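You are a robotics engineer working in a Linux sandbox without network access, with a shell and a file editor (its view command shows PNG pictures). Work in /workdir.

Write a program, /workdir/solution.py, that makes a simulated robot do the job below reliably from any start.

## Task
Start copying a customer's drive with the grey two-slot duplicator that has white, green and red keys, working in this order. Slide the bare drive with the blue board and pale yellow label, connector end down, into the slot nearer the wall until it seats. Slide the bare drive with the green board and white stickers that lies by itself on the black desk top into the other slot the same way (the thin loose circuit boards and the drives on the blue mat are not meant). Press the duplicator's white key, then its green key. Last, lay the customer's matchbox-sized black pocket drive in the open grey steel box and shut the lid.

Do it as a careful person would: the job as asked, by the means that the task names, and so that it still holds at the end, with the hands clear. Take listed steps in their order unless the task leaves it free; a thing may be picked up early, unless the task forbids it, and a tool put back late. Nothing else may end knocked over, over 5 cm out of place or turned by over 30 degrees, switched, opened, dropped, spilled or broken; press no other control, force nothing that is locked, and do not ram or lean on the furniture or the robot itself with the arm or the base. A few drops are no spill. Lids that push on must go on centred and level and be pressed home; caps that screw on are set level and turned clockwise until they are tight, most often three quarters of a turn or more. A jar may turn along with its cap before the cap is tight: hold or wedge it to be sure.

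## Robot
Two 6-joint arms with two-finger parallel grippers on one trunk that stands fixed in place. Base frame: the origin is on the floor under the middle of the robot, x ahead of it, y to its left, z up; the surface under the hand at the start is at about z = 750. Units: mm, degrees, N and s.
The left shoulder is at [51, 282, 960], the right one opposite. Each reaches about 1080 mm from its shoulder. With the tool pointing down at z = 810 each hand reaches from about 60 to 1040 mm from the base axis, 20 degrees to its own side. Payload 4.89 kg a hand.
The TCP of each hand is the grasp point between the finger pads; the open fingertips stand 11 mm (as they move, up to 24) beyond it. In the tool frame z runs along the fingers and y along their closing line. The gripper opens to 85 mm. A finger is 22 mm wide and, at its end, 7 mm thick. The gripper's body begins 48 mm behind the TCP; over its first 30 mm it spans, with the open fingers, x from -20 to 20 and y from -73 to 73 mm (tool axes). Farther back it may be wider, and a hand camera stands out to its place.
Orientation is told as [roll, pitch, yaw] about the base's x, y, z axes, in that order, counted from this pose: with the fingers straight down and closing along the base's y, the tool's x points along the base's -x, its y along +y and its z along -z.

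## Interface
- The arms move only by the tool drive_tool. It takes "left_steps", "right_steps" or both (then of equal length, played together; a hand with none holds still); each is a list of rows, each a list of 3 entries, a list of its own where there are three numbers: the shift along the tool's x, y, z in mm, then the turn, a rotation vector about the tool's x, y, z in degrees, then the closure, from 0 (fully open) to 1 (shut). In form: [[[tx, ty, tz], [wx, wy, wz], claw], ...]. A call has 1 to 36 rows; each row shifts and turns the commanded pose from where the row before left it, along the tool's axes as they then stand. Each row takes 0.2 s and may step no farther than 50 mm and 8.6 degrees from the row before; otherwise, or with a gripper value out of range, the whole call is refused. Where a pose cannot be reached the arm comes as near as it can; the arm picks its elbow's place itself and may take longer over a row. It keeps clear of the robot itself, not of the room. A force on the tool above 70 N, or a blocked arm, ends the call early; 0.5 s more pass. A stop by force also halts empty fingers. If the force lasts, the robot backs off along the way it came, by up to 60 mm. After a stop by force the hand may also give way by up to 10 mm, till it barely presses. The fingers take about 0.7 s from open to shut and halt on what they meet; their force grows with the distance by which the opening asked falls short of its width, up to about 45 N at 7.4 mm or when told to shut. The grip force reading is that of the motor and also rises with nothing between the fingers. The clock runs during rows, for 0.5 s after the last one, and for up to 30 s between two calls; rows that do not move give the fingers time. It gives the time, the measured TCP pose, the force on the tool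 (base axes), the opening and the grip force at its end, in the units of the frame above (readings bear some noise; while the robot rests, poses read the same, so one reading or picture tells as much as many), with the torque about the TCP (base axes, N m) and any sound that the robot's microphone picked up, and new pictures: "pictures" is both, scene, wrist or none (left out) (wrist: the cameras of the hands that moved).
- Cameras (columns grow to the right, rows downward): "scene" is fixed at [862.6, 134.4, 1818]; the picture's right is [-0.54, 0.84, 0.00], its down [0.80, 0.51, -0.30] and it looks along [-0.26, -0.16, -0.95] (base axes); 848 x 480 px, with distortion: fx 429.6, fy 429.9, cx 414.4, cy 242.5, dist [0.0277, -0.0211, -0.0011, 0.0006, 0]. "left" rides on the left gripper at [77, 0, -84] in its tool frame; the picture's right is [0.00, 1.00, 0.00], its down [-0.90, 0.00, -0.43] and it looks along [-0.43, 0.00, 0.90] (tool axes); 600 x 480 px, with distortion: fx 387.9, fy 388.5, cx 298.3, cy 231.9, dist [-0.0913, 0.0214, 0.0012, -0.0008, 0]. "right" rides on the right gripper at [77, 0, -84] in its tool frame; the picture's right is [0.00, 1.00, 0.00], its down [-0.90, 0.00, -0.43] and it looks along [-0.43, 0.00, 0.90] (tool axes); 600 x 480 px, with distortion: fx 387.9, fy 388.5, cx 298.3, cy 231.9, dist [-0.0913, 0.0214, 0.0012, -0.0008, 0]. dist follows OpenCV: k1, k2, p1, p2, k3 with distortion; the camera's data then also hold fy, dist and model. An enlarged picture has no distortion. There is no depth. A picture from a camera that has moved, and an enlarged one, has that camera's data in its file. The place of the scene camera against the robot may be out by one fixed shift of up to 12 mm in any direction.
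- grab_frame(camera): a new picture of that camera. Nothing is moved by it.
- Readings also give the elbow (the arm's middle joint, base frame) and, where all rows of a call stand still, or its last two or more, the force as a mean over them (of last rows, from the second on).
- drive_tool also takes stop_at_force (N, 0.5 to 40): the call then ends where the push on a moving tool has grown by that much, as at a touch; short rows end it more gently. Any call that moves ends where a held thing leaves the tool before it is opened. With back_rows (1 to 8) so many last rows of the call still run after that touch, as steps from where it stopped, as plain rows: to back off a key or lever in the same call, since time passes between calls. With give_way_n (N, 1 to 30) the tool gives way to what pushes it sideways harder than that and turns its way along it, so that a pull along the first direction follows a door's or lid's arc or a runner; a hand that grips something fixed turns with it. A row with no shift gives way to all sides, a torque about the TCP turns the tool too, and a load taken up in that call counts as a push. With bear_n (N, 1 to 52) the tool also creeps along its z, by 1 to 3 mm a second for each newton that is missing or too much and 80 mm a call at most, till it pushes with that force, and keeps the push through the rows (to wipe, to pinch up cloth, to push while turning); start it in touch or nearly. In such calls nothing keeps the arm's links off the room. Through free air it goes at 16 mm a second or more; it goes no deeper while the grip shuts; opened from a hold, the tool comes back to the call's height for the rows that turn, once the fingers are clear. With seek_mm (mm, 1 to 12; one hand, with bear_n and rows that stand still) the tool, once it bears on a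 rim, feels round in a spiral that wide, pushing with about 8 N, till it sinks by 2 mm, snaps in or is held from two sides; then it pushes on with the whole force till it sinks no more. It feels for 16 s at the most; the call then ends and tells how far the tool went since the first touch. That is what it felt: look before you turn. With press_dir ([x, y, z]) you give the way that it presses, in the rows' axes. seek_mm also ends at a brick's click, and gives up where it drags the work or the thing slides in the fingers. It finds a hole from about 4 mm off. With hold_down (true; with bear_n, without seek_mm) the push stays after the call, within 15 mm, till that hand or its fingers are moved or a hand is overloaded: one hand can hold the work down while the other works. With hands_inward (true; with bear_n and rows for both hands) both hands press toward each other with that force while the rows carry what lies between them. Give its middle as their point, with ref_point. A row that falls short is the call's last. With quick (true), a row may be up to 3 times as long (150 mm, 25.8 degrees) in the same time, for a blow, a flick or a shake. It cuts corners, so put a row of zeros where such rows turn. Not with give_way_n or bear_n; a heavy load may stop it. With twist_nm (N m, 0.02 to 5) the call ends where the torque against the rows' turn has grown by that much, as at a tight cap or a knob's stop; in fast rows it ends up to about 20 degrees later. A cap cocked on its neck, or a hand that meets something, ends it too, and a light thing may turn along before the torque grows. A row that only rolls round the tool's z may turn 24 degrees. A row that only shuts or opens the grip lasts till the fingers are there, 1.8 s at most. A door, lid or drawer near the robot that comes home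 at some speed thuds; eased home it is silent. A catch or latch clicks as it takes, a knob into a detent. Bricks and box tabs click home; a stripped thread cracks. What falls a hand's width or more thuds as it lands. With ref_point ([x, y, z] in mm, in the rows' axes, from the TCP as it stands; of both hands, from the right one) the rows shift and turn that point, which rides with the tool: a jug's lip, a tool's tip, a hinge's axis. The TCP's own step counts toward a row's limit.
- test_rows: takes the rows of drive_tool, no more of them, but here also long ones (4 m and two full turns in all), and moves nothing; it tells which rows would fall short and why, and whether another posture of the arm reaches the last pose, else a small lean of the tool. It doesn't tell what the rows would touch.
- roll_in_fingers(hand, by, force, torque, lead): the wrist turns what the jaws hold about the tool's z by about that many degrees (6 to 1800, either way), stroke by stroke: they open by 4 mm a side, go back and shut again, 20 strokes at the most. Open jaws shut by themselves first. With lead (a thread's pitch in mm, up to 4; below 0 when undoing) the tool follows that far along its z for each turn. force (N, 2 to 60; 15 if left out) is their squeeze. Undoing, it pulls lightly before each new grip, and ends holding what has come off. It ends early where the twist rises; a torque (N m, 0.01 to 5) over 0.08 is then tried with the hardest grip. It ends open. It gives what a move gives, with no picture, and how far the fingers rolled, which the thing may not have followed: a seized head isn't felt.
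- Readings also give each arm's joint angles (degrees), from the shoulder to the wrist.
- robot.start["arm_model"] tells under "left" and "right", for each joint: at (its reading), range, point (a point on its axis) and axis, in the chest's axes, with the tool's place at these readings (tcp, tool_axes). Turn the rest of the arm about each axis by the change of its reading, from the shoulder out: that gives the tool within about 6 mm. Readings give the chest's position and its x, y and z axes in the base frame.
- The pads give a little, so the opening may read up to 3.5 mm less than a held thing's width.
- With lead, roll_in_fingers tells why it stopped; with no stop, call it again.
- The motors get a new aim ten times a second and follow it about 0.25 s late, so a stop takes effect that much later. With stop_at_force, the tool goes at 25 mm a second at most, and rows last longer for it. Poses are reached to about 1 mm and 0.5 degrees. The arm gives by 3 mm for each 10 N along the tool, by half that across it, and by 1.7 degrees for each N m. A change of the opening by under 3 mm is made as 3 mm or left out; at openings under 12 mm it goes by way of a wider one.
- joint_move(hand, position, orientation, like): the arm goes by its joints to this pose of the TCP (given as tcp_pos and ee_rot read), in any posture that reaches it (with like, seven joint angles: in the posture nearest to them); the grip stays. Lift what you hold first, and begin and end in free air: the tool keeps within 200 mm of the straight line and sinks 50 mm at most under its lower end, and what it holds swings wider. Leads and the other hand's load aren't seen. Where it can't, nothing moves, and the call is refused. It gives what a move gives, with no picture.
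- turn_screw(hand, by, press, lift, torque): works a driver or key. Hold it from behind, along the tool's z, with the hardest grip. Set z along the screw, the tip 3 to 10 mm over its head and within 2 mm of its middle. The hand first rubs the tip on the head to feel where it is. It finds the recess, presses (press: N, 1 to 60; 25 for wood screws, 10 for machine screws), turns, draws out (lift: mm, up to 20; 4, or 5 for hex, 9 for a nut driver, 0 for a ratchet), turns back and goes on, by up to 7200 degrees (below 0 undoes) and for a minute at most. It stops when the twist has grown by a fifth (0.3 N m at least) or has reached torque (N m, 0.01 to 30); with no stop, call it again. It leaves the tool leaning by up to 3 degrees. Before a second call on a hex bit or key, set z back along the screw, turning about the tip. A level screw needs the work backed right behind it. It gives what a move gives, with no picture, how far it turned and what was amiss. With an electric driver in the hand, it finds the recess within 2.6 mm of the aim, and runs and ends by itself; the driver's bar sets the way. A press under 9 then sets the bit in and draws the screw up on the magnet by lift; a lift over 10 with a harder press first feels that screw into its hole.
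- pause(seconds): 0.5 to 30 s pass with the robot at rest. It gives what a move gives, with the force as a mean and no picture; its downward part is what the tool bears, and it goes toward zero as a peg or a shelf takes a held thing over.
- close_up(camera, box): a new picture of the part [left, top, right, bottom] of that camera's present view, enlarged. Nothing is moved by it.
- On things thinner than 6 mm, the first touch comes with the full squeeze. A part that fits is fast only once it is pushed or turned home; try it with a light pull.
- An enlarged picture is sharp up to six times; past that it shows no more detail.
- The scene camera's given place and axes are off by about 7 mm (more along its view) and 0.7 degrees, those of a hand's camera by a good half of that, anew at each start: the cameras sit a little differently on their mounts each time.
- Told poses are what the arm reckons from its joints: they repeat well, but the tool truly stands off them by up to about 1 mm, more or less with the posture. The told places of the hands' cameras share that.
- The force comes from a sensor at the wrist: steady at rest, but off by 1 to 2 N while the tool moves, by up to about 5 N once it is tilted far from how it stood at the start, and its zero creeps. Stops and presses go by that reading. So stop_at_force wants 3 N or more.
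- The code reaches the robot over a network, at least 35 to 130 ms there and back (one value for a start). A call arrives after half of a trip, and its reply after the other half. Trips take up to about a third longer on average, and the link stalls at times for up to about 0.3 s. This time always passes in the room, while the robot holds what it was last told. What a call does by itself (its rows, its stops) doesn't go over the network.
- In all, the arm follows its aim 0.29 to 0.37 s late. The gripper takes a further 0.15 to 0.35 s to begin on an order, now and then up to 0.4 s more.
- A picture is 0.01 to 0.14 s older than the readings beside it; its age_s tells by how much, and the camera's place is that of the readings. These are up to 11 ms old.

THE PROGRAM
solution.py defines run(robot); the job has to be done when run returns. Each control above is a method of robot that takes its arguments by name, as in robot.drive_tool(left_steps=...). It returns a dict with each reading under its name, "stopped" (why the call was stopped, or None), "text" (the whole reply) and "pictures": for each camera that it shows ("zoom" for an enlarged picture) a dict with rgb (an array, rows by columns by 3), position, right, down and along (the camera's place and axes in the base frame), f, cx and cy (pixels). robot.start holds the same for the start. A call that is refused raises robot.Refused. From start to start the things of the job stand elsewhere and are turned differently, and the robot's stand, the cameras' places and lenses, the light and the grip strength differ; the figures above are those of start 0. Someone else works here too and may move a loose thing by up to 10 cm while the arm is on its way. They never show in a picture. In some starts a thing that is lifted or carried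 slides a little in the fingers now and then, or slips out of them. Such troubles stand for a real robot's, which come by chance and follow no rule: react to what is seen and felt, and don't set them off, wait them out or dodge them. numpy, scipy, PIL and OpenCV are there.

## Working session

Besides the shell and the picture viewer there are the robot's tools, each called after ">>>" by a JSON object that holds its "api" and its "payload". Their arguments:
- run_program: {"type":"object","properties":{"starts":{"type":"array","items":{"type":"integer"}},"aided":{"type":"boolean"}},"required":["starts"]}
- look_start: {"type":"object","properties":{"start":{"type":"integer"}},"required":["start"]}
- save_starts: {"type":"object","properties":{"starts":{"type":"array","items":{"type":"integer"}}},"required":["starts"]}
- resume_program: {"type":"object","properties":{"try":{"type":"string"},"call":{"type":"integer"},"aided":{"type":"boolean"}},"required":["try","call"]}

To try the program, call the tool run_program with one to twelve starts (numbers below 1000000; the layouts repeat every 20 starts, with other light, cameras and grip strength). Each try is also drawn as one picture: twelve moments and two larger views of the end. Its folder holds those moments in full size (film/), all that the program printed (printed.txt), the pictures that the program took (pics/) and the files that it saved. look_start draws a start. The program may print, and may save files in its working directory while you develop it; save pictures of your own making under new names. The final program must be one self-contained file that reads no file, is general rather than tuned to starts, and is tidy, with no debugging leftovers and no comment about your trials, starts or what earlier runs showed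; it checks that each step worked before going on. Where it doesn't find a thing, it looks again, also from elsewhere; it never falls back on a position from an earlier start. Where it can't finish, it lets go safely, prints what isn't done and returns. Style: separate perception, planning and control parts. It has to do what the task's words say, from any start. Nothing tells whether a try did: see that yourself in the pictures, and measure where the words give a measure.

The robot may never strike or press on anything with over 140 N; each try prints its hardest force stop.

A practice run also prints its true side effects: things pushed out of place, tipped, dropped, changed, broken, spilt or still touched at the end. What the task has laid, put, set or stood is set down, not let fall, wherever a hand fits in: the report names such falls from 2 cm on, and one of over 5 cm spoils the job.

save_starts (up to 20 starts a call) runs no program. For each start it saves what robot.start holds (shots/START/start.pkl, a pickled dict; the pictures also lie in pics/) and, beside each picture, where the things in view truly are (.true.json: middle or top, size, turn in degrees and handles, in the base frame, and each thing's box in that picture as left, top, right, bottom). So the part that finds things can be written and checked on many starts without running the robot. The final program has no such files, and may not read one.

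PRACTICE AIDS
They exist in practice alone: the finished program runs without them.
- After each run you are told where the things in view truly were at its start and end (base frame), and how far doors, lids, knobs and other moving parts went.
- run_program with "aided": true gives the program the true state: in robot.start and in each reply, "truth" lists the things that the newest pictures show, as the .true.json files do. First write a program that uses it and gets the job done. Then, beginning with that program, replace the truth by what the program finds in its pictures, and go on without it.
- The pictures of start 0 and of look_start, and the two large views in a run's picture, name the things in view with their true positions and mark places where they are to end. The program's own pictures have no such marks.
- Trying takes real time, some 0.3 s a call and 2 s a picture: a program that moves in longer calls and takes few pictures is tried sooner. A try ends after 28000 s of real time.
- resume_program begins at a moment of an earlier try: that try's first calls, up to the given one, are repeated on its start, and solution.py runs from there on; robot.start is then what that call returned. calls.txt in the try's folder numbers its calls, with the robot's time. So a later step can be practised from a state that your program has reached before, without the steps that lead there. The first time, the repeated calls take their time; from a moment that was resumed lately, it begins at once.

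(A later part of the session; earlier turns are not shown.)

>>> {"api": "run_program", "payload": {"starts": [216,217,219,221,222,223], "aided": true}}

```text
start 216: the program ran to its end; ended at 380 s after 181 calls; force stops 3, the hardest at 70 N; side effects: none; picture: runs/031_start216/film.png
truly, at the start (base frame, mm): old customer drive middle [850.0, 50.0, 755.0], turned 90.0 degrees; duplicator's source bay top [1048.0, 50.0, 772.0], turned -90.0 degrees; new blank drive middle [690.0, 90.0, 755.0], turned 90.0 degrees; duplicator's target bay top [1014.0, 50.0, 772.0], turned -90.0 degrees; duplicator power key middle [985.0, 94.0, 809.0], slid to -0.0 (shut 0.0, open 2.0); duplicator clone key middle [985.0, 50.0, 809.0], slid to -0.0 (shut 0.0, open 2.0); small pocket drive middle [854.0, -140.0, 755.0], turned -90.0 degrees; steel drive box top [373.0, -11.0, 753.0], turned -97.0 degrees; steel box lid middle [461.0, -22.0, 854.0], turned to 110.0 degrees (shut 0.0, open 110.0); monitor power button middle [807.0, 411.0, 971.0], slid to -0.0 (shut 0.0, open 1.0); box lock screw middle [473.0, -28.0, 898.0], turned to -0.0 degrees (shut 0.0, open 90.0); mouse menu button middle [625.0, 422.0, 787.0], slid to -0.0 (shut 0.0, open 1.0); mouse main button middle [624.0, 446.0, 787.0], slid to -0.0 (shut 0.0, open 1.0); mouse wheel middle [627.0, 434.0, 783.0], turned to 0.0 degrees (shut 0.0, open 360.0); black wireless mouse middle [599.0, 432.0, 772.0], turned -86.0 degrees; black adapter plug middle [545.0, 244.0, 754.0], turned -160.0 degrees
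truly, at the end (base frame, mm): old customer drive middle [850.0, 50.0, 755.0], turned 90.0 degrees; duplicator's source bay top [1048.0, 50.0, 772.0], turned -90.0 degrees; new blank drive middle [690.0, 90.0, 755.0], turned 90.0 degrees; duplicator's target bay top [1014.0, 50.0, 772.0], turned -90.0 degrees; duplicator power key middle [985.0, 94.0, 809.0], slid to -0.0 (shut 0.0, open 2.0); duplicator clone key middle [985.0, 50.0, 809.0], slid to -0.0 (shut 0.0, open 2.0); small pocket drive middle [370.0, -11.0, 757.0], turned -97.0 degrees; steel drive box top [373.0, -11.0, 753.0], turned -97.0 degrees; steel box lid middle [363.0, -10.0, 786.0], turned to -0.0 degrees (shut 0.0, open 110.0); box lock screw middle [317.0, -9.0, 783.0], turned to 0.0 degrees (shut 0.0, open 90.0); steel drive box middle [366.0, -10.0, 767.0], turned -97.0 degrees; marker pen middle [525.0, 90.0, 759.0], turned -84.0 degrees; folded blue wiping cloth middle [590.0, -135.0, 753.0], its own corners [[503.0, -71.0, 751.0], [503.0, -78.0, 753.0], [507.0, -76.0, 754.0], [511.0, -73.0, 756.0]], 27% lying open; black rubber bumper middle [632.0, 158.0, 753.0], turned 10.0 degrees; black adapter plug middle [545.0, 244.0, 754.0], turned -160.0 degrees; black rubber bumper middle [620.0, 180.0, 753.0], turned -60.0 degrees
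truly, parts that move: duplicator power key slides from 0 (shut) to 2 (open) mm: -0 at the start, -0 to -0 on the way, -0 at the end; duplicator clone key slides from 0 (shut) to 2 (open) mm: -0 at the start, -0 to -0 on the way, -0 at the end; steel box lid turns from 0 (shut) to 110 (open) degrees: 110 at the start, -0 to 110 on the way, -0 at the end; monitor power button slides from 0 (shut) to 1 (open) mm: -0 at the start, -0 to -0 on the way, -0 at the end; box lock screw turns from 0 (shut) to 90 (open) degrees: -0 at the start, -0 to -0 on the way, 0 at the end; mouse menu button slides from 0 (shut) to 1 (open) mm: -0 at the start, -0 to -0 on the way, -0 at the end; mouse main button slides from 0 (shut) to 1 (open) mm: -0 at the start, -0 to -0 on the way, -0 at the end; mouse wheel turns from 0 (shut) to 360 (open) degrees: 0 at the start, 0 to 0 on the way, 0 at the end
Setback while trying to stow: the pocket drive slipped out of the fingers
Setback while trying to stow: the pocket drive slipped out of the fingers
Setback while trying to stow: the right arm did not get through
Setback while trying to stow: the pocket drive slipped out of the fingers
stowed
lid True

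start 217: the program ran to its end; ended at 298 s after 153 calls; force stops 0; side effects: none; picture: runs/031_start217/film.png
truly, at the start (base frame, mm): old customer drive middle [850.0, 0.0, 755.0], turned 90.0 degrees; duplicator's source bay top [1034.0, -22.0, 772.0], turned -101.0 degrees; new blank drive middle [690.0, 40.0, 755.0], turned 90.0 degrees; duplicator's target bay top [1000.0, -15.0, 772.0], turned -101.0 degrees; duplicator power key middle [980.0, 34.0, 809.0], slid to -0.0 (shut 0.0, open 2.0); duplicator clone key middle [972.0, -9.0, 809.0], slid to -0.0 (shut 0.0, open 2.0); small pocket drive middle [854.0, -190.0, 755.0], turned -90.0 degrees; steel drive box top [393.0, -34.0, 753.0], turned -132.0 degrees; steel box lid middle [459.0, -93.0, 854.0], turned to 110.0 degrees (shut 0.0, open 110.0); box lock screw middle [465.0, -105.0, 898.0], turned to -0.0 degrees (shut 0.0, open 90.0); free grey cable end middle [677.0, 195.0, 753.0], turned 172.0 degrees; black adapter plug middle [545.0, 194.0, 754.0], turned -160.0 degrees; mouse menu button middle [625.0, 372.0, 787.0], slid to -0.0 (shut 0.0, open 1.0); black rubber bumper middle [620.0, 130.0, 753.0], turned -60.0 degrees; second grey cable end middle [712.0, 195.0, 753.0], turned -170.0 degrees; black rubber bumper middle [632.0, 108.0, 753.0], turned 10.0 degrees
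truly, at the end (base frame, mm): old customer drive middle [850.0, 0.0, 755.0], turned 90.0 degrees; duplicator's source bay top [1034.0, -22.0, 772.0], turned -101.0 degrees; new blank drive middle [690.0, 40.0, 755.0], turned 90.0 degrees; duplicator's target bay top [1000.0, -15.0, 772.0], turned -101.0 degrees; duplicator power key middle [980.0, 34.0, 809.0], slid to -0.0 (shut 0.0, open 2.0); duplicator clone key middle [972.0, -9.0, 809.0], slid to -0.0 (shut 0.0, open 2.0); small pocket drive middle [393.0, -12.0, 757.0], turned -38.0 degrees; steel drive box top [394.0, -34.0, 753.0], turned -132.0 degrees; steel box lid middle [386.0, -27.0, 786.0], turned to -0.0 degrees (shut 0.0, open 110.0); box lock screw middle [349.0, 0.0, 783.0], turned to 0.0 degrees (shut 0.0, open 90.0); steel drive box middle [388.0, -30.0, 767.0], turned -132.0 degrees; marker pen middle [525.0, 40.0, 759.0], turned -84.0 degrees; folded blue wiping cloth middle [590.0, -185.0, 753.0], its own corners [[503.0, -121.0, 751.0], [503.0, -128.0, 753.0], [507.0, -126.0, 754.0], [511.0, -123.0, 756.0]], 27% lying open; black rubber bumper middle [632.0, 108.0, 753.0], turned 10.0 degrees; black rubber bumper middle [620.0, 130.0, 753.0], turned -60.0 degrees; black adapter plug middle [545.0, 194.0, 754.0], turned -160.0 degrees
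truly, parts that move: duplicator power key slides from 0 (shut) to 2 (open) mm: -0 at the start, -0 to -0 on the way, -0 at the end; duplicator clone key slides from 0 (shut) to 2 (open) mm: -0 at the start, -0 to -0 on the way, -0 at the end; steel box lid turns from 0 (shut) to 110 (open) degrees: 110 at the start, -0 to 110 on the way, -0 at the end; box lock screw turns from 0 (shut) to 90 (open) degrees: -0 at the start, -0 to -0 on the way, 0 at the end; mouse menu button slides from 0 (shut) to 1 (open) mm: -0 at the start, -0 to -0 on the way, -0 at the end; mouse wheel turns from 0 (shut) to 360 (open) degrees: 0 at the start, 0 to 0 on the way, 0 at the end; kitchen scale tare button slides from 0 (shut) to 2 (open) mm: -0 at the start, -0 to -0 on the way, -0 at the end; keyboard right arrow key slides from 0 (shut) to 3 (open) mm: -0 at the start, -0 to -0 on the way, -0 at the end
Setback while trying to stow: the pocket drive is not to be seen where it was
Setback while trying to stow: the pocket drive slipped out of the fingers
Setback while trying to stow: the pocket drive slipped out of the fingers
Setback while trying to stow: the pocket drive slipped out of the fingers
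stowed
lid True

start 219: the program ran to its end; ended at 468 s after 217 calls; force stops 1, the hardest at 70 N; side effects: none; picture: runs/031_start219/film.png
truly, at the start (base frame, mm): old customer drive middle [850.0, 150.0, 755.0], turned 90.0 degrees; duplicator's source bay top [1048.0, 150.0, 772.0], turned -90.0 degrees; new blank drive middle [690.0, 190.0, 755.0], turned 90.0 degrees; duplicator's target bay top [1014.0, 150.0, 772.0], turned -90.0 degrees; duplicator power key middle [985.0, 194.0, 809.0], slid to -0.0 (shut 0.0, open 2.0); duplicator clone key middle [985.0, 150.0, 809.0], slid to -0.0 (shut 0.0, open 2.0); small pocket drive middle [854.0, -40.0, 755.0], turned -90.0 degrees; steel drive box top [381.0, -156.0, 753.0], turned -64.0 degrees; steel box lid middle [460.0, -117.0, 854.0], turned to 110.0 degrees (shut 0.0, open 110.0); box lock screw middle [474.0, -115.0, 898.0], turned to -0.0 degrees (shut 0.0, open 90.0); black rubber bumper middle [620.0, 280.0, 753.0], turned -60.0 degrees; black adapter plug middle [545.0, 344.0, 754.0], turned -160.0 degrees; black rubber bumper middle [632.0, 258.0, 753.0], turned 10.0 degrees; free grey cable end middle [677.0, 345.0, 753.0], turned 172.0 degrees; marker pen middle [525.0, 190.0, 759.0], turned -84.0 degrees; second grey cable end middle [712.0, 345.0, 753.0], turned -170.0 degrees
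truly, at the end (base frame, mm): old customer drive middle [850.0, 150.0, 755.0], turned 90.0 degrees; duplicator's source bay top [1048.0, 150.0, 772.0], turned -90.0 degrees; new blank drive middle [690.0, 190.0, 755.0], turned 90.0 degrees; duplicator's target bay top [1014.0, 150.0, 772.0], turned -90.0 degrees; duplicator power key middle [985.0, 194.0, 809.0], slid to -0.0 (shut 0.0, open 2.0); duplicator clone key middle [985.0, 150.0, 809.0], slid to -0.0 (shut 0.0, open 2.0); small pocket drive middle [379.0, -158.0, 757.0], turned -73.0 degrees; steel drive box top [381.0, -156.0, 753.0], turned -64.0 degrees; steel box lid middle [372.0, -161.0, 786.0], turned to -0.0 degrees (shut 0.0, open 110.0); box lock screw middle [333.0, -185.0, 783.0], turned to 0.0 degrees (shut 0.0, open 90.0); steel drive box middle [375.0, -159.0, 767.0], turned -64.0 degrees; folded blue wiping cloth middle [590.0, -35.0, 753.0], its own corners [[503.0, 29.0, 751.0], [503.0, 22.0, 753.0], [507.0, 24.0, 754.0], [511.0, 27.0, 756.0]], 27% lying open; kitchen scale tare button middle [533.0, -299.0, 769.0], slid to -0.0 (shut 0.0, open 2.0); kitchen scale middle [625.0, -255.0, 759.0], turned -97.0 degrees; black adapter plug middle [545.0, 344.0, 754.0], turned -160.0 degrees; mouse menu button middle [625.0, 522.0, 787.0], slid to -0.0 (shut 0.0, open 1.0)
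truly, parts that move: duplicator power key slides from 0 (shut) to 2 (open) mm: -0 at the start, -0 to -0 on the way, -0 at the end; duplicator clone key slides from 0 (shut) to 2 (open) mm: -0 at the start, -0 to -0 on the way, -0 at the end; steel box lid turns from 0 (shut) to 110 (open) degrees: 110 at the start, -0 to 110 on the way, -0 at the end; box lock screw turns from 0 (shut) to 90 (open) degrees: -0 at the start, -0 to -0 on the way, 0 at the end; kitchen scale tare button slides from 0 (shut) to 2 (open) mm: -0 at the start, -0 to -0 on the way, -0 at the end; mouse menu button slides from 0 (shut) to 1 (open) mm: -0 at the start, -0 to -0 on the way, -0 at the end; mouse main button slides from 0 (shut) to 1 (open) mm: -0 at the start, -0 to -0 on the way, -0 at the end; mouse wheel turns from 0 (shut) to 360 (open) degrees: 0 at the start, 0 to 0 on the way, 0 at the end
Setback while trying to stow: the pocket drive slipped out of the fingers
Setback while trying to stow: the pocket drive slipped out of the fingers
Setback while trying to stow: the pocket drive is not to be seen where it was
Setback while trying to stow: the pocket drive slipped out of the fingers
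stowed
lid True

start 221: the program ran to its end; ended at 300 s after 148 calls; force stops 0; side effects: small pocket drive was let fall 3 cm into its place; picture: runs/031_start221/film.png
truly, at the start (base frame, mm): old customer drive middle [850.0, 50.0, 755.0], turned 90.0 degrees; duplicator's source bay top [1048.0, 50.0, 772.0], turned -90.0 degrees; new blank drive middle [690.0, 90.0, 755.0], turned 90.0 degrees; duplicator's target bay top [1014.0, 50.0, 772.0], turned -90.0 degrees; duplicator power key middle [985.0, 94.0, 809.0], slid to -0.0 (shut 0.0, open 2.0); duplicator clone key middle [985.0, 50.0, 809.0], slid to -0.0 (shut 0.0, open 2.0); small pocket drive middle [854.0, -140.0, 755.0], turned -90.0 degrees; steel drive box top [386.0, -103.0, 753.0], turned -50.0 degrees; steel box lid middle [453.0, -45.0, 854.0], turned to 110.0 degrees (shut 0.0, open 110.0); box lock screw middle [466.0, -40.0, 898.0], turned to -0.0 degrees (shut 0.0, open 90.0); kitchen scale tare button middle [533.0, -399.0, 769.0], slid to -0.0 (shut 0.0, open 2.0); folded blue wiping cloth middle [590.0, -135.0, 753.0], its own corners [[503.0, -71.0, 751.0], [503.0, -78.0, 753.0], [507.0, -76.0, 754.0], [511.0, -73.0, 756.0]], 27% lying open; kitchen scale middle [625.0, -355.0, 759.0], turned -97.0 degrees; steel drive box middle [381.0, -107.0, 767.0], turned -50.0 degrees; white screw pot middle [750.0, -235.0, 770.0], turned -90.0 degrees; black adapter plug middle [545.0, 244.0, 754.0], turned -160.0 degrees
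truly, at the end (base frame, mm): old customer drive middle [850.0, 50.0, 755.0], turned 90.0 degrees; duplicator's source bay top [1048.0, 50.0, 772.0], turned -90.0 degrees; new blank drive middle [690.0, 90.0, 755.0], turned 90.0 degrees; duplicator's target bay top [1014.0, 50.0, 772.0], turned -90.0 degrees; duplicator power key middle [985.0, 94.0, 809.0], slid to -0.0 (shut 0.0, open 2.0); duplicator clone key middle [985.0, 50.0, 809.0], slid to -0.0 (shut 0.0, open 2.0); small pocket drive middle [341.0, -124.0, 757.0], turned 67.0 degrees; steel drive box top [386.0, -102.0, 753.0], turned -50.0 degrees; steel box lid middle [378.0, -109.0, 786.0], turned to -0.0 degrees (shut 0.0, open 110.0); box lock screw middle [347.0, -142.0, 783.0], turned to 0.0 degrees (shut 0.0, open 90.0); steel drive box middle [381.0, -107.0, 767.0], turned -50.0 degrees; marker pen middle [525.0, 90.0, 759.0], turned -84.0 degrees; folded blue wiping cloth middle [590.0, -135.0, 753.0], its own corners [[503.0, -71.0, 751.0], [503.0, -78.0, 753.0], [507.0, -76.0, 754.0], [511.0, -73.0, 756.0]], 27% lying open; mouse main button middle [624.0, 446.0, 787.0], slid to -0.0 (shut 0.0, open 1.0); mouse menu button middle [625.0, 422.0, 787.0], slid to -0.0 (shut 0.0, open 1.0); keyboard right arrow key middle [564.0, 528.0, 771.0], slid to -0.0 (shut 0.0, open 3.0)
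truly, parts that move: duplicator power key slides from 0 (shut) to 2 (open) mm: -0 at the start, -0 to -0 on the way, -0 at the end; duplicator clone key slides from 0 (shut) to 2 (open) mm: -0 at the start, -0 to -0 on the way, -0 at the end; steel box lid turns from 0 (shut) to 110 (open) degrees: 110 at the start, -0 to 110 on the way, -0 at the end; box lock screw turns from 0 (shut) to 90 (open) degrees: -0 at the start, -0 to -0 on the way, 0 at the end; kitchen scale tare button slides from 0 (shut) to 2 (open) mm: -0 at the start, -0 to -0 on the way, -0 at the end; mouse main button slides from 0 (shut) to 1 (open) mm: -0 at the start, -0 to -0 on the way, -0 at the end; mouse menu button slides from 0 (shut) to 1 (open) mm: -0 at the start, -0 to -0 on the way, -0 at the end; keyboard right arrow key slides from 0 (shut) to 3 (open) mm: -0 at the start, -0 to -0 on the way, -0 at the end
Setback while trying to stow: the pocket drive slipped out of the fingers
Setback while trying to stow: the pocket drive slipped out of the fingers
Setback while trying to stow: the pocket drive is not to be seen where it was
Setback while trying to stow: the pocket drive slipped out of the fingers
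stowed
lid True

start 222: the program ran to its end; ended at 318 s after 134 calls; force stops 0; side effects: none; picture: runs/031_start222/film.png
truly, at the start (base frame, mm): old customer drive middle [850.0, 50.0, 755.0], turned 90.0 degrees; duplicator's source bay top [1048.0, 50.0, 772.0], turned -90.0 degrees; new blank drive middle [690.0, 90.0, 755.0], turned 90.0 degrees; duplicator's target bay top [1014.0, 50.0, 772.0], turned -90.0 degrees; duplicator power key middle [985.0, 94.0, 809.0], slid to -0.0 (shut 0.0, open 2.0); duplicator clone key middle [985.0, 50.0, 809.0], slid to -0.0 (shut 0.0, open 2.0); small pocket drive middle [854.0, -140.0, 755.0], turned -90.0 degrees; steel drive box top [387.0, -123.0, 753.0], turned -19.0 degrees; steel box lid middle [416.0, -40.0, 854.0], turned to 110.0 degrees (shut 0.0, open 110.0); box lock screw middle [425.0, -29.0, 898.0], turned to -0.0 degrees (shut 0.0, open 90.0); folded blue wiping cloth middle [590.0, -135.0, 753.0], its own corners [[503.0, -71.0, 751.0], [503.0, -78.0, 753.0], [507.0, -76.0, 754.0], [511.0, -73.0, 756.0]], 27% lying open; steel drive box middle [385.0, -130.0, 767.0], turned -19.0 degrees; kitchen scale middle [625.0, -355.0, 759.0], turned -97.0 degrees; kitchen scale tare button middle [533.0, -399.0, 769.0], slid to -0.0 (shut 0.0, open 2.0); white screw pot middle [750.0, -235.0, 770.0], turned -90.0 degrees; black adapter plug middle [545.0, 244.0, 754.0], turned -160.0 degrees
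truly, at the end (base frame, mm): old customer drive middle [850.0, 50.0, 755.0], turned 90.0 degrees; duplicator's source bay top [1048.0, 50.0, 772.0], turned -90.0 degrees; new blank drive middle [690.0, 90.0, 755.0], turned 90.0 degrees; duplicator's target bay top [1014.0, 50.0, 772.0], turned -90.0 degrees; duplicator power key middle [985.0, 94.0, 809.0], slid to -0.0 (shut 0.0, open 2.0); duplicator clone key middle [985.0, 50.0, 809.0], slid to -0.0 (shut 0.0, open 2.0); small pocket drive middle [399.0, -121.0, 757.0], turned -70.0 degrees; steel drive box top [388.0, -123.0, 753.0], turned -19.0 degrees; steel box lid middle [384.0, -132.0, 786.0], turned to -0.0 degrees (shut 0.0, open 110.0); box lock screw middle [374.0, -177.0, 783.0], turned to 0.0 degrees (shut 0.0, open 90.0); steel drive box middle [385.0, -129.0, 767.0], turned -19.0 degrees; marker pen middle [525.0, 90.0, 759.0], turned -84.0 degrees; folded blue wiping cloth middle [590.0, -135.0, 753.0], its own corners [[503.0, -71.0, 751.0], [503.0, -78.0, 753.0], [507.0, -76.0, 754.0], [511.0, -73.0, 756.0]], 27% lying open; mouse main button middle [624.0, 446.0, 787.0], slid to -0.0 (shut 0.0, open 1.0); mouse menu button middle [625.0, 422.0, 787.0], slid to -0.0 (shut 0.0, open 1.0); keyboard right arrow key middle [564.0, 528.0, 771.0], slid to -0.0 (shut 0.0, open 3.0)
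truly, parts that move: duplicator power key slides from 0 (shut) to 2 (open) mm: -0 at the start, -0 to -0 on the way, -0 at the end; duplicator clone key slides from 0 (shut) to 2 (open) mm: -0 at the start, -0 to -0 on the way, -0 at the end; steel box lid turns from 0 (shut) to 110 (open) degrees: 110 at the start, -0 to 110 on the way, -0 at the end; box lock screw turns from 0 (shut) to 90 (open) degrees: -0 at the start, -0 to -0 on the way, 0 at the end; kitchen scale tare button slides from 0 (shut) to 2 (open) mm: -0 at the start, -0 to -0 on the way, -0 at the end; mouse main button slides from 0 (shut) to 1 (open) mm: -0 at the start, -0 to -0 on the way, -0 at the end; mouse menu button slides from 0 (shut) to 1 (open) mm: -0 at the start, -0 to -0 on the way, -0 at the end; keyboard right arrow key slides from 0 (shut) to 3 (open) mm: -0 at the start, -0 to -0 on the way, -0 at the end
Setback while trying to stow: the pocket drive slipped out of the fingers
Setback while trying to stow: the pocket drive slipped out of the fingers
Setback while trying to stow: the pocket drive slipped out of the fingers
stowed
lid True

start 223: the program ran to its end; ended at 444 s after 195 calls; force stops 0; side effects: small pocket drive was let fall 4 cm into its place; picture: runs/031_start223/film.png
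truly, at the start (base frame, mm): old customer drive middle [850.0, 50.0, 755.0], turned 90.0 degrees; duplicator's source bay top [1048.0, 50.0, 772.0], turned -90.0 degrees; new blank drive middle [690.0, 90.0, 755.0], turned 90.0 degrees; duplicator's target bay top [1014.0, 50.0, 772.0], turned -90.0 degrees; duplicator power key middle [985.0, 94.0, 809.0], slid to -0.0 (shut 0.0, open 2.0); duplicator clone key middle [985.0, 50.0, 809.0], slid to -0.0 (shut 0.0, open 2.0); small pocket drive middle [854.0, -140.0, 755.0], turned -90.0 degrees; steel drive box top [355.0, -33.0, 753.0], turned -78.0 degrees; steel box lid middle [441.0, -14.0, 854.0], turned to 110.0 degrees (shut 0.0, open 110.0); kitchen scale middle [625.0, -355.0, 759.0], turned -97.0 degrees; kitchen scale tare button middle [533.0, -399.0, 769.0], slid to -0.0 (shut 0.0, open 2.0); white screw pot middle [750.0, -235.0, 770.0], turned -90.0 degrees; box lock screw middle [455.0, -16.0, 898.0], turned to -0.0 degrees (shut 0.0, open 90.0); folded blue wiping cloth middle [590.0, -135.0, 753.0], its own corners [[503.0, -71.0, 751.0], [503.0, -78.0, 753.0], [507.0, -76.0, 754.0], [511.0, -73.0, 756.0]], 27% lying open; rubber stamp middle [810.0, -415.0, 788.0], turned -85.0 degrees; steel parts dish middle [875.0, -275.0, 771.0], turned -90.0 degrees
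truly, at the end (base frame, mm): old customer drive middle [850.0, 50.0, 755.0], turned 90.0 degrees; duplicator's source bay top [1048.0, 50.0, 772.0], turned -90.0 degrees; new blank drive middle [690.0, 90.0, 755.0], turned 90.0 degrees; duplicator's target bay top [1014.0, 50.0, 772.0], turned -90.0 degrees; duplicator power key middle [985.0, 94.0, 809.0], slid to -0.0 (shut 0.0, open 2.0); duplicator clone key middle [985.0, 50.0, 809.0], slid to -0.0 (shut 0.0, open 2.0); small pocket drive middle [367.0, -81.0, 789.0], turned -78.0 degrees; steel drive box top [360.0, -32.0, 753.0], turned -78.0 degrees; steel box lid middle [351.0, -34.0, 800.0], turned to 11.3 degrees (shut 0.0, open 110.0); job card middle [745.0, -50.0, 750.0], turned -6.0 degrees; stray screw middle [650.0, -35.0, 752.0], turned -80.0 degrees; folded blue wiping cloth middle [590.0, -135.0, 753.0], its own corners [[503.0, -71.0, 751.0], [503.0, -78.0, 753.0], [507.0, -76.0, 754.0], [511.0, -73.0, 756.0]], 27% lying open; white screw pot middle [750.0, -235.0, 770.0], turned -90.0 degrees; spare screw middle [740.0, -242.0, 755.0], turned -92.0 degrees; spare screw middle [750.0, -242.0, 755.0], turned -97.0 degrees; spare screw middle [760.0, -242.0, 755.0], turned -81.0 degrees
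truly, parts that move: duplicator power key slides from 0 (shut) to 2 (open) mm: -0 at the start, -0 to -0 on the way, -0 at the end; duplicator clone key slides from 0 (shut) to 2 (open) mm: -0 at the start, -0 to -0 on the way, -0 at the end; steel box lid turns from 0 (shut) to 110 (open) degrees: 110 at the start, 10.3 to 110 on the way, 11.3 at the end; kitchen scale tare button slides from 0 (shut) to 2 (open) mm: -0 at the start, -0 to -0 on the way, -0 at the end; box lock screw turns from 0 (shut) to 90 (open) degrees: -0 at the start, -0 to -0 on the way, -0 at the end; mouse main button slides from 0 (shut) to 1 (open) mm: -0 at the start, -0 to -0 on the way, -0 at the end; mouse menu button slides from 0 (shut) to 1 (open) mm: -0 at the start, -0 to -0 on the way, -0 at the end; keyboard right arrow key slides from 0 (shut) to 3 (open) mm: -0 at the start, -0 to -0 on the way, -0 at the end
Setback while trying to stow: the pocket drive is not to be seen where it was
Setback while trying to stow: the pocket drive slipped out of the fingers
Setback while trying to stow: the pocket drive slipped out of the fingers
Setback while trying to stow: the pocket drive slipped out of the fingers
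stowed
Setback while trying to lid: the right arm did not get through
Setback while trying to lid: the steel box was not found
Setback while trying to lid: the steel box was not found
lid False
```

```bash
cd /workdir; for s in 216 219; do echo == $s; grep -n -B7 -A4 "STOP.*70\|did not get" runs/031_start$s/log.txt | cut -c1-230 | head -60; done
```

```text
== 216
98-#84 t184 r feel<touch_down<drag n3 [359.9 -76.4 830. ] [0.1 0.  0.1] F [-0.1  0.1 -0.4] gap 0.0 27.7 
99-#85 t191 r feel<touch_down<drag n36 [360.4 -75.7 793.4] [0.1 0.  0.1] F [-0.1  0.2 -0.3] gap 0.0 27.7 
100-#86 t195 r feel<touch_down<drag n23 [360.9 -75.4 783.3] [0.1 0.  0.1] F [0.3 0.4 0.8] gap 0.0 28.1 STOP in row 14 (right hand): the force on the tool change
101-#87 t196 r drag<drag_free<take_pocket_drive n6 [360.3 -76.1 783.6] [0.1 0.1 0.1] F [-1.1 -0.8  7.4] gap 0.0 27.3 STOP in row 5 (right hand): the force on the tool passed 
102-#88 t200 r drag<drag_free<take_pocket_drive n14 [ 360.3 -115.6  783.5] [0.2 0.1 0.1] F [1.4 0.5 3.4] gap 0.0 26.9 
103-#89 t201 r move<drag<drag_free n4 [ 360.  -115.8  783.5] [0.1 0.1 0.1] F [-0.9 -0.4  0.2] gap 0.0 28.0 STOP in row 1 (right hand): the force on the tool passed 
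104-#90 t201 r move<drag<drag_free n1 [ 360.  -115.8  783.5] [0.1 0.1 0.1] F [-0.2  0.5 -0.2] gap 0.0 27.3 STOP in row 1 (right hand): the force on the tool passed 
105:PRINT Setback while trying to stow: the right arm did not get through
106-#92 t204 r move<set_out<rise n6 [ 359.9 -116.  1000. ] [ 0.2 -0.1  0.1] F [-0.2 -0.1 -0.6] gap 0.0 27.9 
107-#94 t206 r move<set_out<look_at_box n11 [ 418.8   14.5 1035.1] [ 0.4  0.  83.2] F [-0.3  0.3 -0.2] gap 0.0 28.1 
108-    p19 steel box OK like 0.71 sup 0.90 shown 1.00 err [-0.8 -0.9 -1.6 -0.1 -0.2 -0.1]
109-    p19 steel box OK like 0.63 sup 0.77 shown 0.96 err [ -0.8  -0.9  -1.7  -0.    0.  179.9]
== 219
```

```bash
cd /workdir; for s in 217 219 221 223; do echo == $s; grep -n -B4 "not to be seen" runs/031_start$s/log.txt | cut -c1-230; done; grep -n "newly_beside\|holds_pocket" runs/031_*/log.txt | cut -c10-260
```

```text
== 217
31-#34 t97 r move<set_out<take n4 [ 803.7 -188.1  871.3] [ 0.   0.3 -0.1] F [-0.5 -0.4  0.5] gap 46.0 0.0 
32-    p12 pocket drive OK like 0.86 sup 0.88 shown 1.00 err [ 0.8  1.4 -0.3  0.  -0.   0. ]
33-#36 t99 r move<take<take_pocket_drive n2 [ 835.6 -189.4  803.6] [ 0.1 -0.1 -0.1] F [-0.6 -0.2  0.7] gap 46.4 0.0 
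34-    p13 pocket drive NO like 0.02 sup 0.06 shown 1.00 err [91.6 19.9  0.  -0.   0.  -0.6]
35:PRINT Setback while trying to stow: the pocket drive is not to be seen where it was
== 219
117-#99 test  row 3, 4, 5, 6, 7, 9 (row 3: joint 6 at its end (1 is at the shoulder); short by 
118-#100 test  row 3, 4, 5, 6 (row 3: joint 6 at its end (1 is at the shoulder); short by 5.0 mm
119-#102 t225 r move<set_out<take n25 [242.   18.8 871.6] [   0.1   -0.1 -179.9] F [-0.3 -0.2  0.3] gap 45.4 0.1 
120-    p20 pocket drive's back NO like 0.31 sup 0.18 shown 1.00 err [-104.8  146.2  -10.   -27.9 -177.8    0. ]
121:PRINT Setback while trying to stow: the pocket drive is not to be seen where it was
== 221
109-    p20 pocket drive OK like 0.84 sup 0.72 shown 1.00 err [-0.7 -0.8 -0.5 -0.3  2.6  0.4]
110-#86 t190 r move<take<take_pocket_drive n2 [ 428.6 -181.7  803.9] [-0.1  0.2 -4.5] F [-0.5  0.5  0.5] gap 46.5 0.1 
111-    p21 pocket drive NO like -0.00 sup 0.05 shown 1.00 err [45.7 74.   0.   0.   0.  -4. ]
112-    p21 pocket drive NO like -0.01 sup 0.08 shown 1.00 err [44.8 73.8  1.3  0.7  1.4 -4.9]
113:PRINT Setback while trying to stow: the pocket drive is not to be seen where it was
== 223
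38-#37 t105 r move<set_out<take n4 [ 803.1 -141.1  871.6] [-0.1 -0.2  0.1] F [-0.1  0.5  0.8] gap 46.4 0.0 
39-    p13 pocket drive OK like 0.86 sup 0.75 shown 1.00 err [-0.  -1.2  0.4 -0.  -0.  -0.3]
40-#39 t107 r move<take<take_pocket_drive n2 [ 835.  -141.4  804.4] [-0.1 -0.1 -0.4] F [-0.3  0.2  0.4] gap 46.4 0.2 
41-    p14 pocket drive NO like 0.04 sup 0.06 shown 1.00 err [ -6.8 -55.4   0.   -0.   -0.   -6.2]
42:PRINT Setback while trying to stow: the pocket drive is not to be seen where it was
start216/log.txt:58:     holds_pocket_drive -> False
start216/log.txt:59:     newly_beside None {'name': 'small pocket drive', 'centre': [352.0, -126.0, 755.0], 'size': [30.0, 50.0, 10.0], 'yaw': -90.0, 'tilt': 0, 'foot_top_z': [750.0, 760.0]}
start216/log.txt:94:     holds_pocket_drive -> False
start216/log.txt:95:     newly_beside [360.4 -75.9 757. ] {'name': 'small pocket drive', 'centre': [357.0, -89.0, 755.0], 'size': [30.0, 50.0, 10.0], 'yaw': -97.0, 'tilt': 0, 'foot_top_z': [750.0, 760.0]}
start216/log.txt:114:     holds_pocket_drive -> False
start216/log.txt:115:     newly_beside None {'name': 'small pocket drive', 'centre': [348.0, -127.0, 755.0], 'size': [30.0, 50.0, 10.0], 'yaw': -98.0, 'tilt': 0, 'foot_top_z': [750.0, 760.0]}
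start216/log.txt:148:     holds_pocket_drive -> False
start216/log.txt:149:     newly_beside [360.  -75.8 757. ] {'name': 'small pocket drive', 'centre': [357.0, -80.0, 755.0], 'size': [30.0, 50.0, 10.0], 'yaw': -97.0, 'tilt': 0, 'foot_top_z': [750.0, 760.0]}
start216/log.txt:192:     holds_pocket_drive -> True
start217/log.txt:77:     holds_pocket_drive -> False
start217/log.txt:78:     newly_beside None {'name': 'small pocket drive', 'centre': [464.0, 57.0, 755.0], 'size': [30.0, 50.0, 10.0], 'yaw': -79.0, 'tilt': 0, 'foot_top_z': [750.0, 760.0]}
start217/log.txt:118:     holds_pocket_drive -> False
start217/log.txt:119:     newly_beside [426.2  28.3 757. ] {'name': 'small pocket drive', 'centre': [432.0, 17.0, 771.0], 'size': [30.0, 50.0, 10.0], 'yaw': -60.0, 'tilt': 60, 'foot_top_z': [743.0, 798.0]}
start217/log.txt:163:     holds_pocket_drive -> True
start219/log.txt:61:     holds_pocket_drive -> False
start219/log.txt:62:     newly_beside None {'name': 'small pocket drive', 'centre': [332.0, -65.0, 755.0], 'size': [30.0, 50.0, 10.0], 'yaw': -88.0, 'tilt': 0, 'foot_top_z': [750.0, 760.0]}
start219/log.txt:98:     holds_pocket_drive -> False
start219/log.txt:99:     newly_beside [359.3 -94.1 757. ] {'name': 'small pocket drive', 'centre': [346.0, -95.0, 755.0], 'size': [30.0, 50.0, 10.0], 'yaw': -72.0, 'tilt': 0, 'foot_top_z': [750.0, 760.0]}
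start219/log.txt:132:     holds_pocket_drive -> False
start219/log.txt:133:     newly_beside [361.5 -93.1 757. ] {'name': 'small pocket drive', 'centre': [345.0, -87.0, 755.0], 'size': [30.0, 50.0, 10.0], 'yaw': -72.0, 'tilt': 0, 'foot_top_z': [750.0, 760.0]}
start219/log.txt:178:     holds_pocket_drive -> False
start219/log.txt:179:     newly_beside [370.8 -88.9 757. ] {'name': 'small pocket drive', 'centre': [357.0, -85.0, 755.0], 'size': [30.0, 50.0, 10.0], 'yaw': -74.0, 'tilt': 0, 'foot_top_z': [750.0, 760.0]}
start219/log.txt:225:     holds_pocket_drive -> True
start221/log.txt:60:     holds_pocket_drive -> False
start221/log.txt:61:     newly_beside None {'name': 'small pocket drive', 'centre': [723.0, -160.0, 755.0], 'size': [30.0, 50.0, 10.0], 'yaw': -90.0, 'tilt': 0, 'foot_top_z': [750.0, 760.0]}
start221/log.txt:98:     holds_pocket_drive -> False
start221/log.txt:99:     newly_beside None {'name': 'small pocket drive', 'centre': [449.0, -183.0, 755.0], 'size': [30.0, 50.0, 10.0], 'yaw': -95.0, 'tilt': 0, 'foot_top_z': [750.0, 760.0]}
start221/log.txt:122:     holds_pocket_drive -> False
start221/log.txt:123:     newly_beside None {'name': 'small pocket drive', 'centre': [404.0, -258.0, 755.0], 'size': [30.0, 50.0, 10.0], 'yaw': -93.0, 'tilt': 0, 'foot_top_z': [750.0, 760.0]}
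start221/log.txt:160:     holds_pocket_drive -> True
start222/log.txt:54:     holds_pocket_drive -> False
start222/log.txt:55:     newly_beside None {'name': 'small pocket drive', 'centre': [757.0, -137.0, 755.0], 'size': [30.0, 50.0, 10.0], 'yaw': -90.0, 'tilt': 0, 'foot_top_z': [750.0, 760.0]}
start222/log.txt:91:     holds_pocket_drive -> False
start222/log.txt:92:     newly_beside None {'name': 'small pocket drive', 'centre': [490.0, -134.0, 756.0], 'size': [30.0, 50.0, 10.0], 'yaw': -101.0, 'tilt': 177, 'foot_top_z': [750.0, 763.0]}
start222/log.txt:124:     holds_pocket_drive -> True
start223/log.txt:82:     holds_pocket_drive -> False
start223/log.txt:83:     newly_beside None {'name': 'small pocket drive', 'centre': [369.0, -126.0, 755.0], 'size': [30.0, 50.0, 10.0], 'yaw': -84.0, 'tilt': 0, 'foot_top_z': [750.0, 760.0]}
start223/log.txt:117:     holds_pocket_drive -> False
start223/log.txt:118:     newly_beside [361.8 -99.  757. ] {'name': 'small pocket drive', 'centre': [363.0, -100.0, 755.0], 'size': [30.0, 50.0, 10.0], 'yaw': -76.0, 'tilt': 0, 'foot_top_z': [750.0, 760.0]}
start223/log.txt:161:     holds_pocket_drive -> True
```

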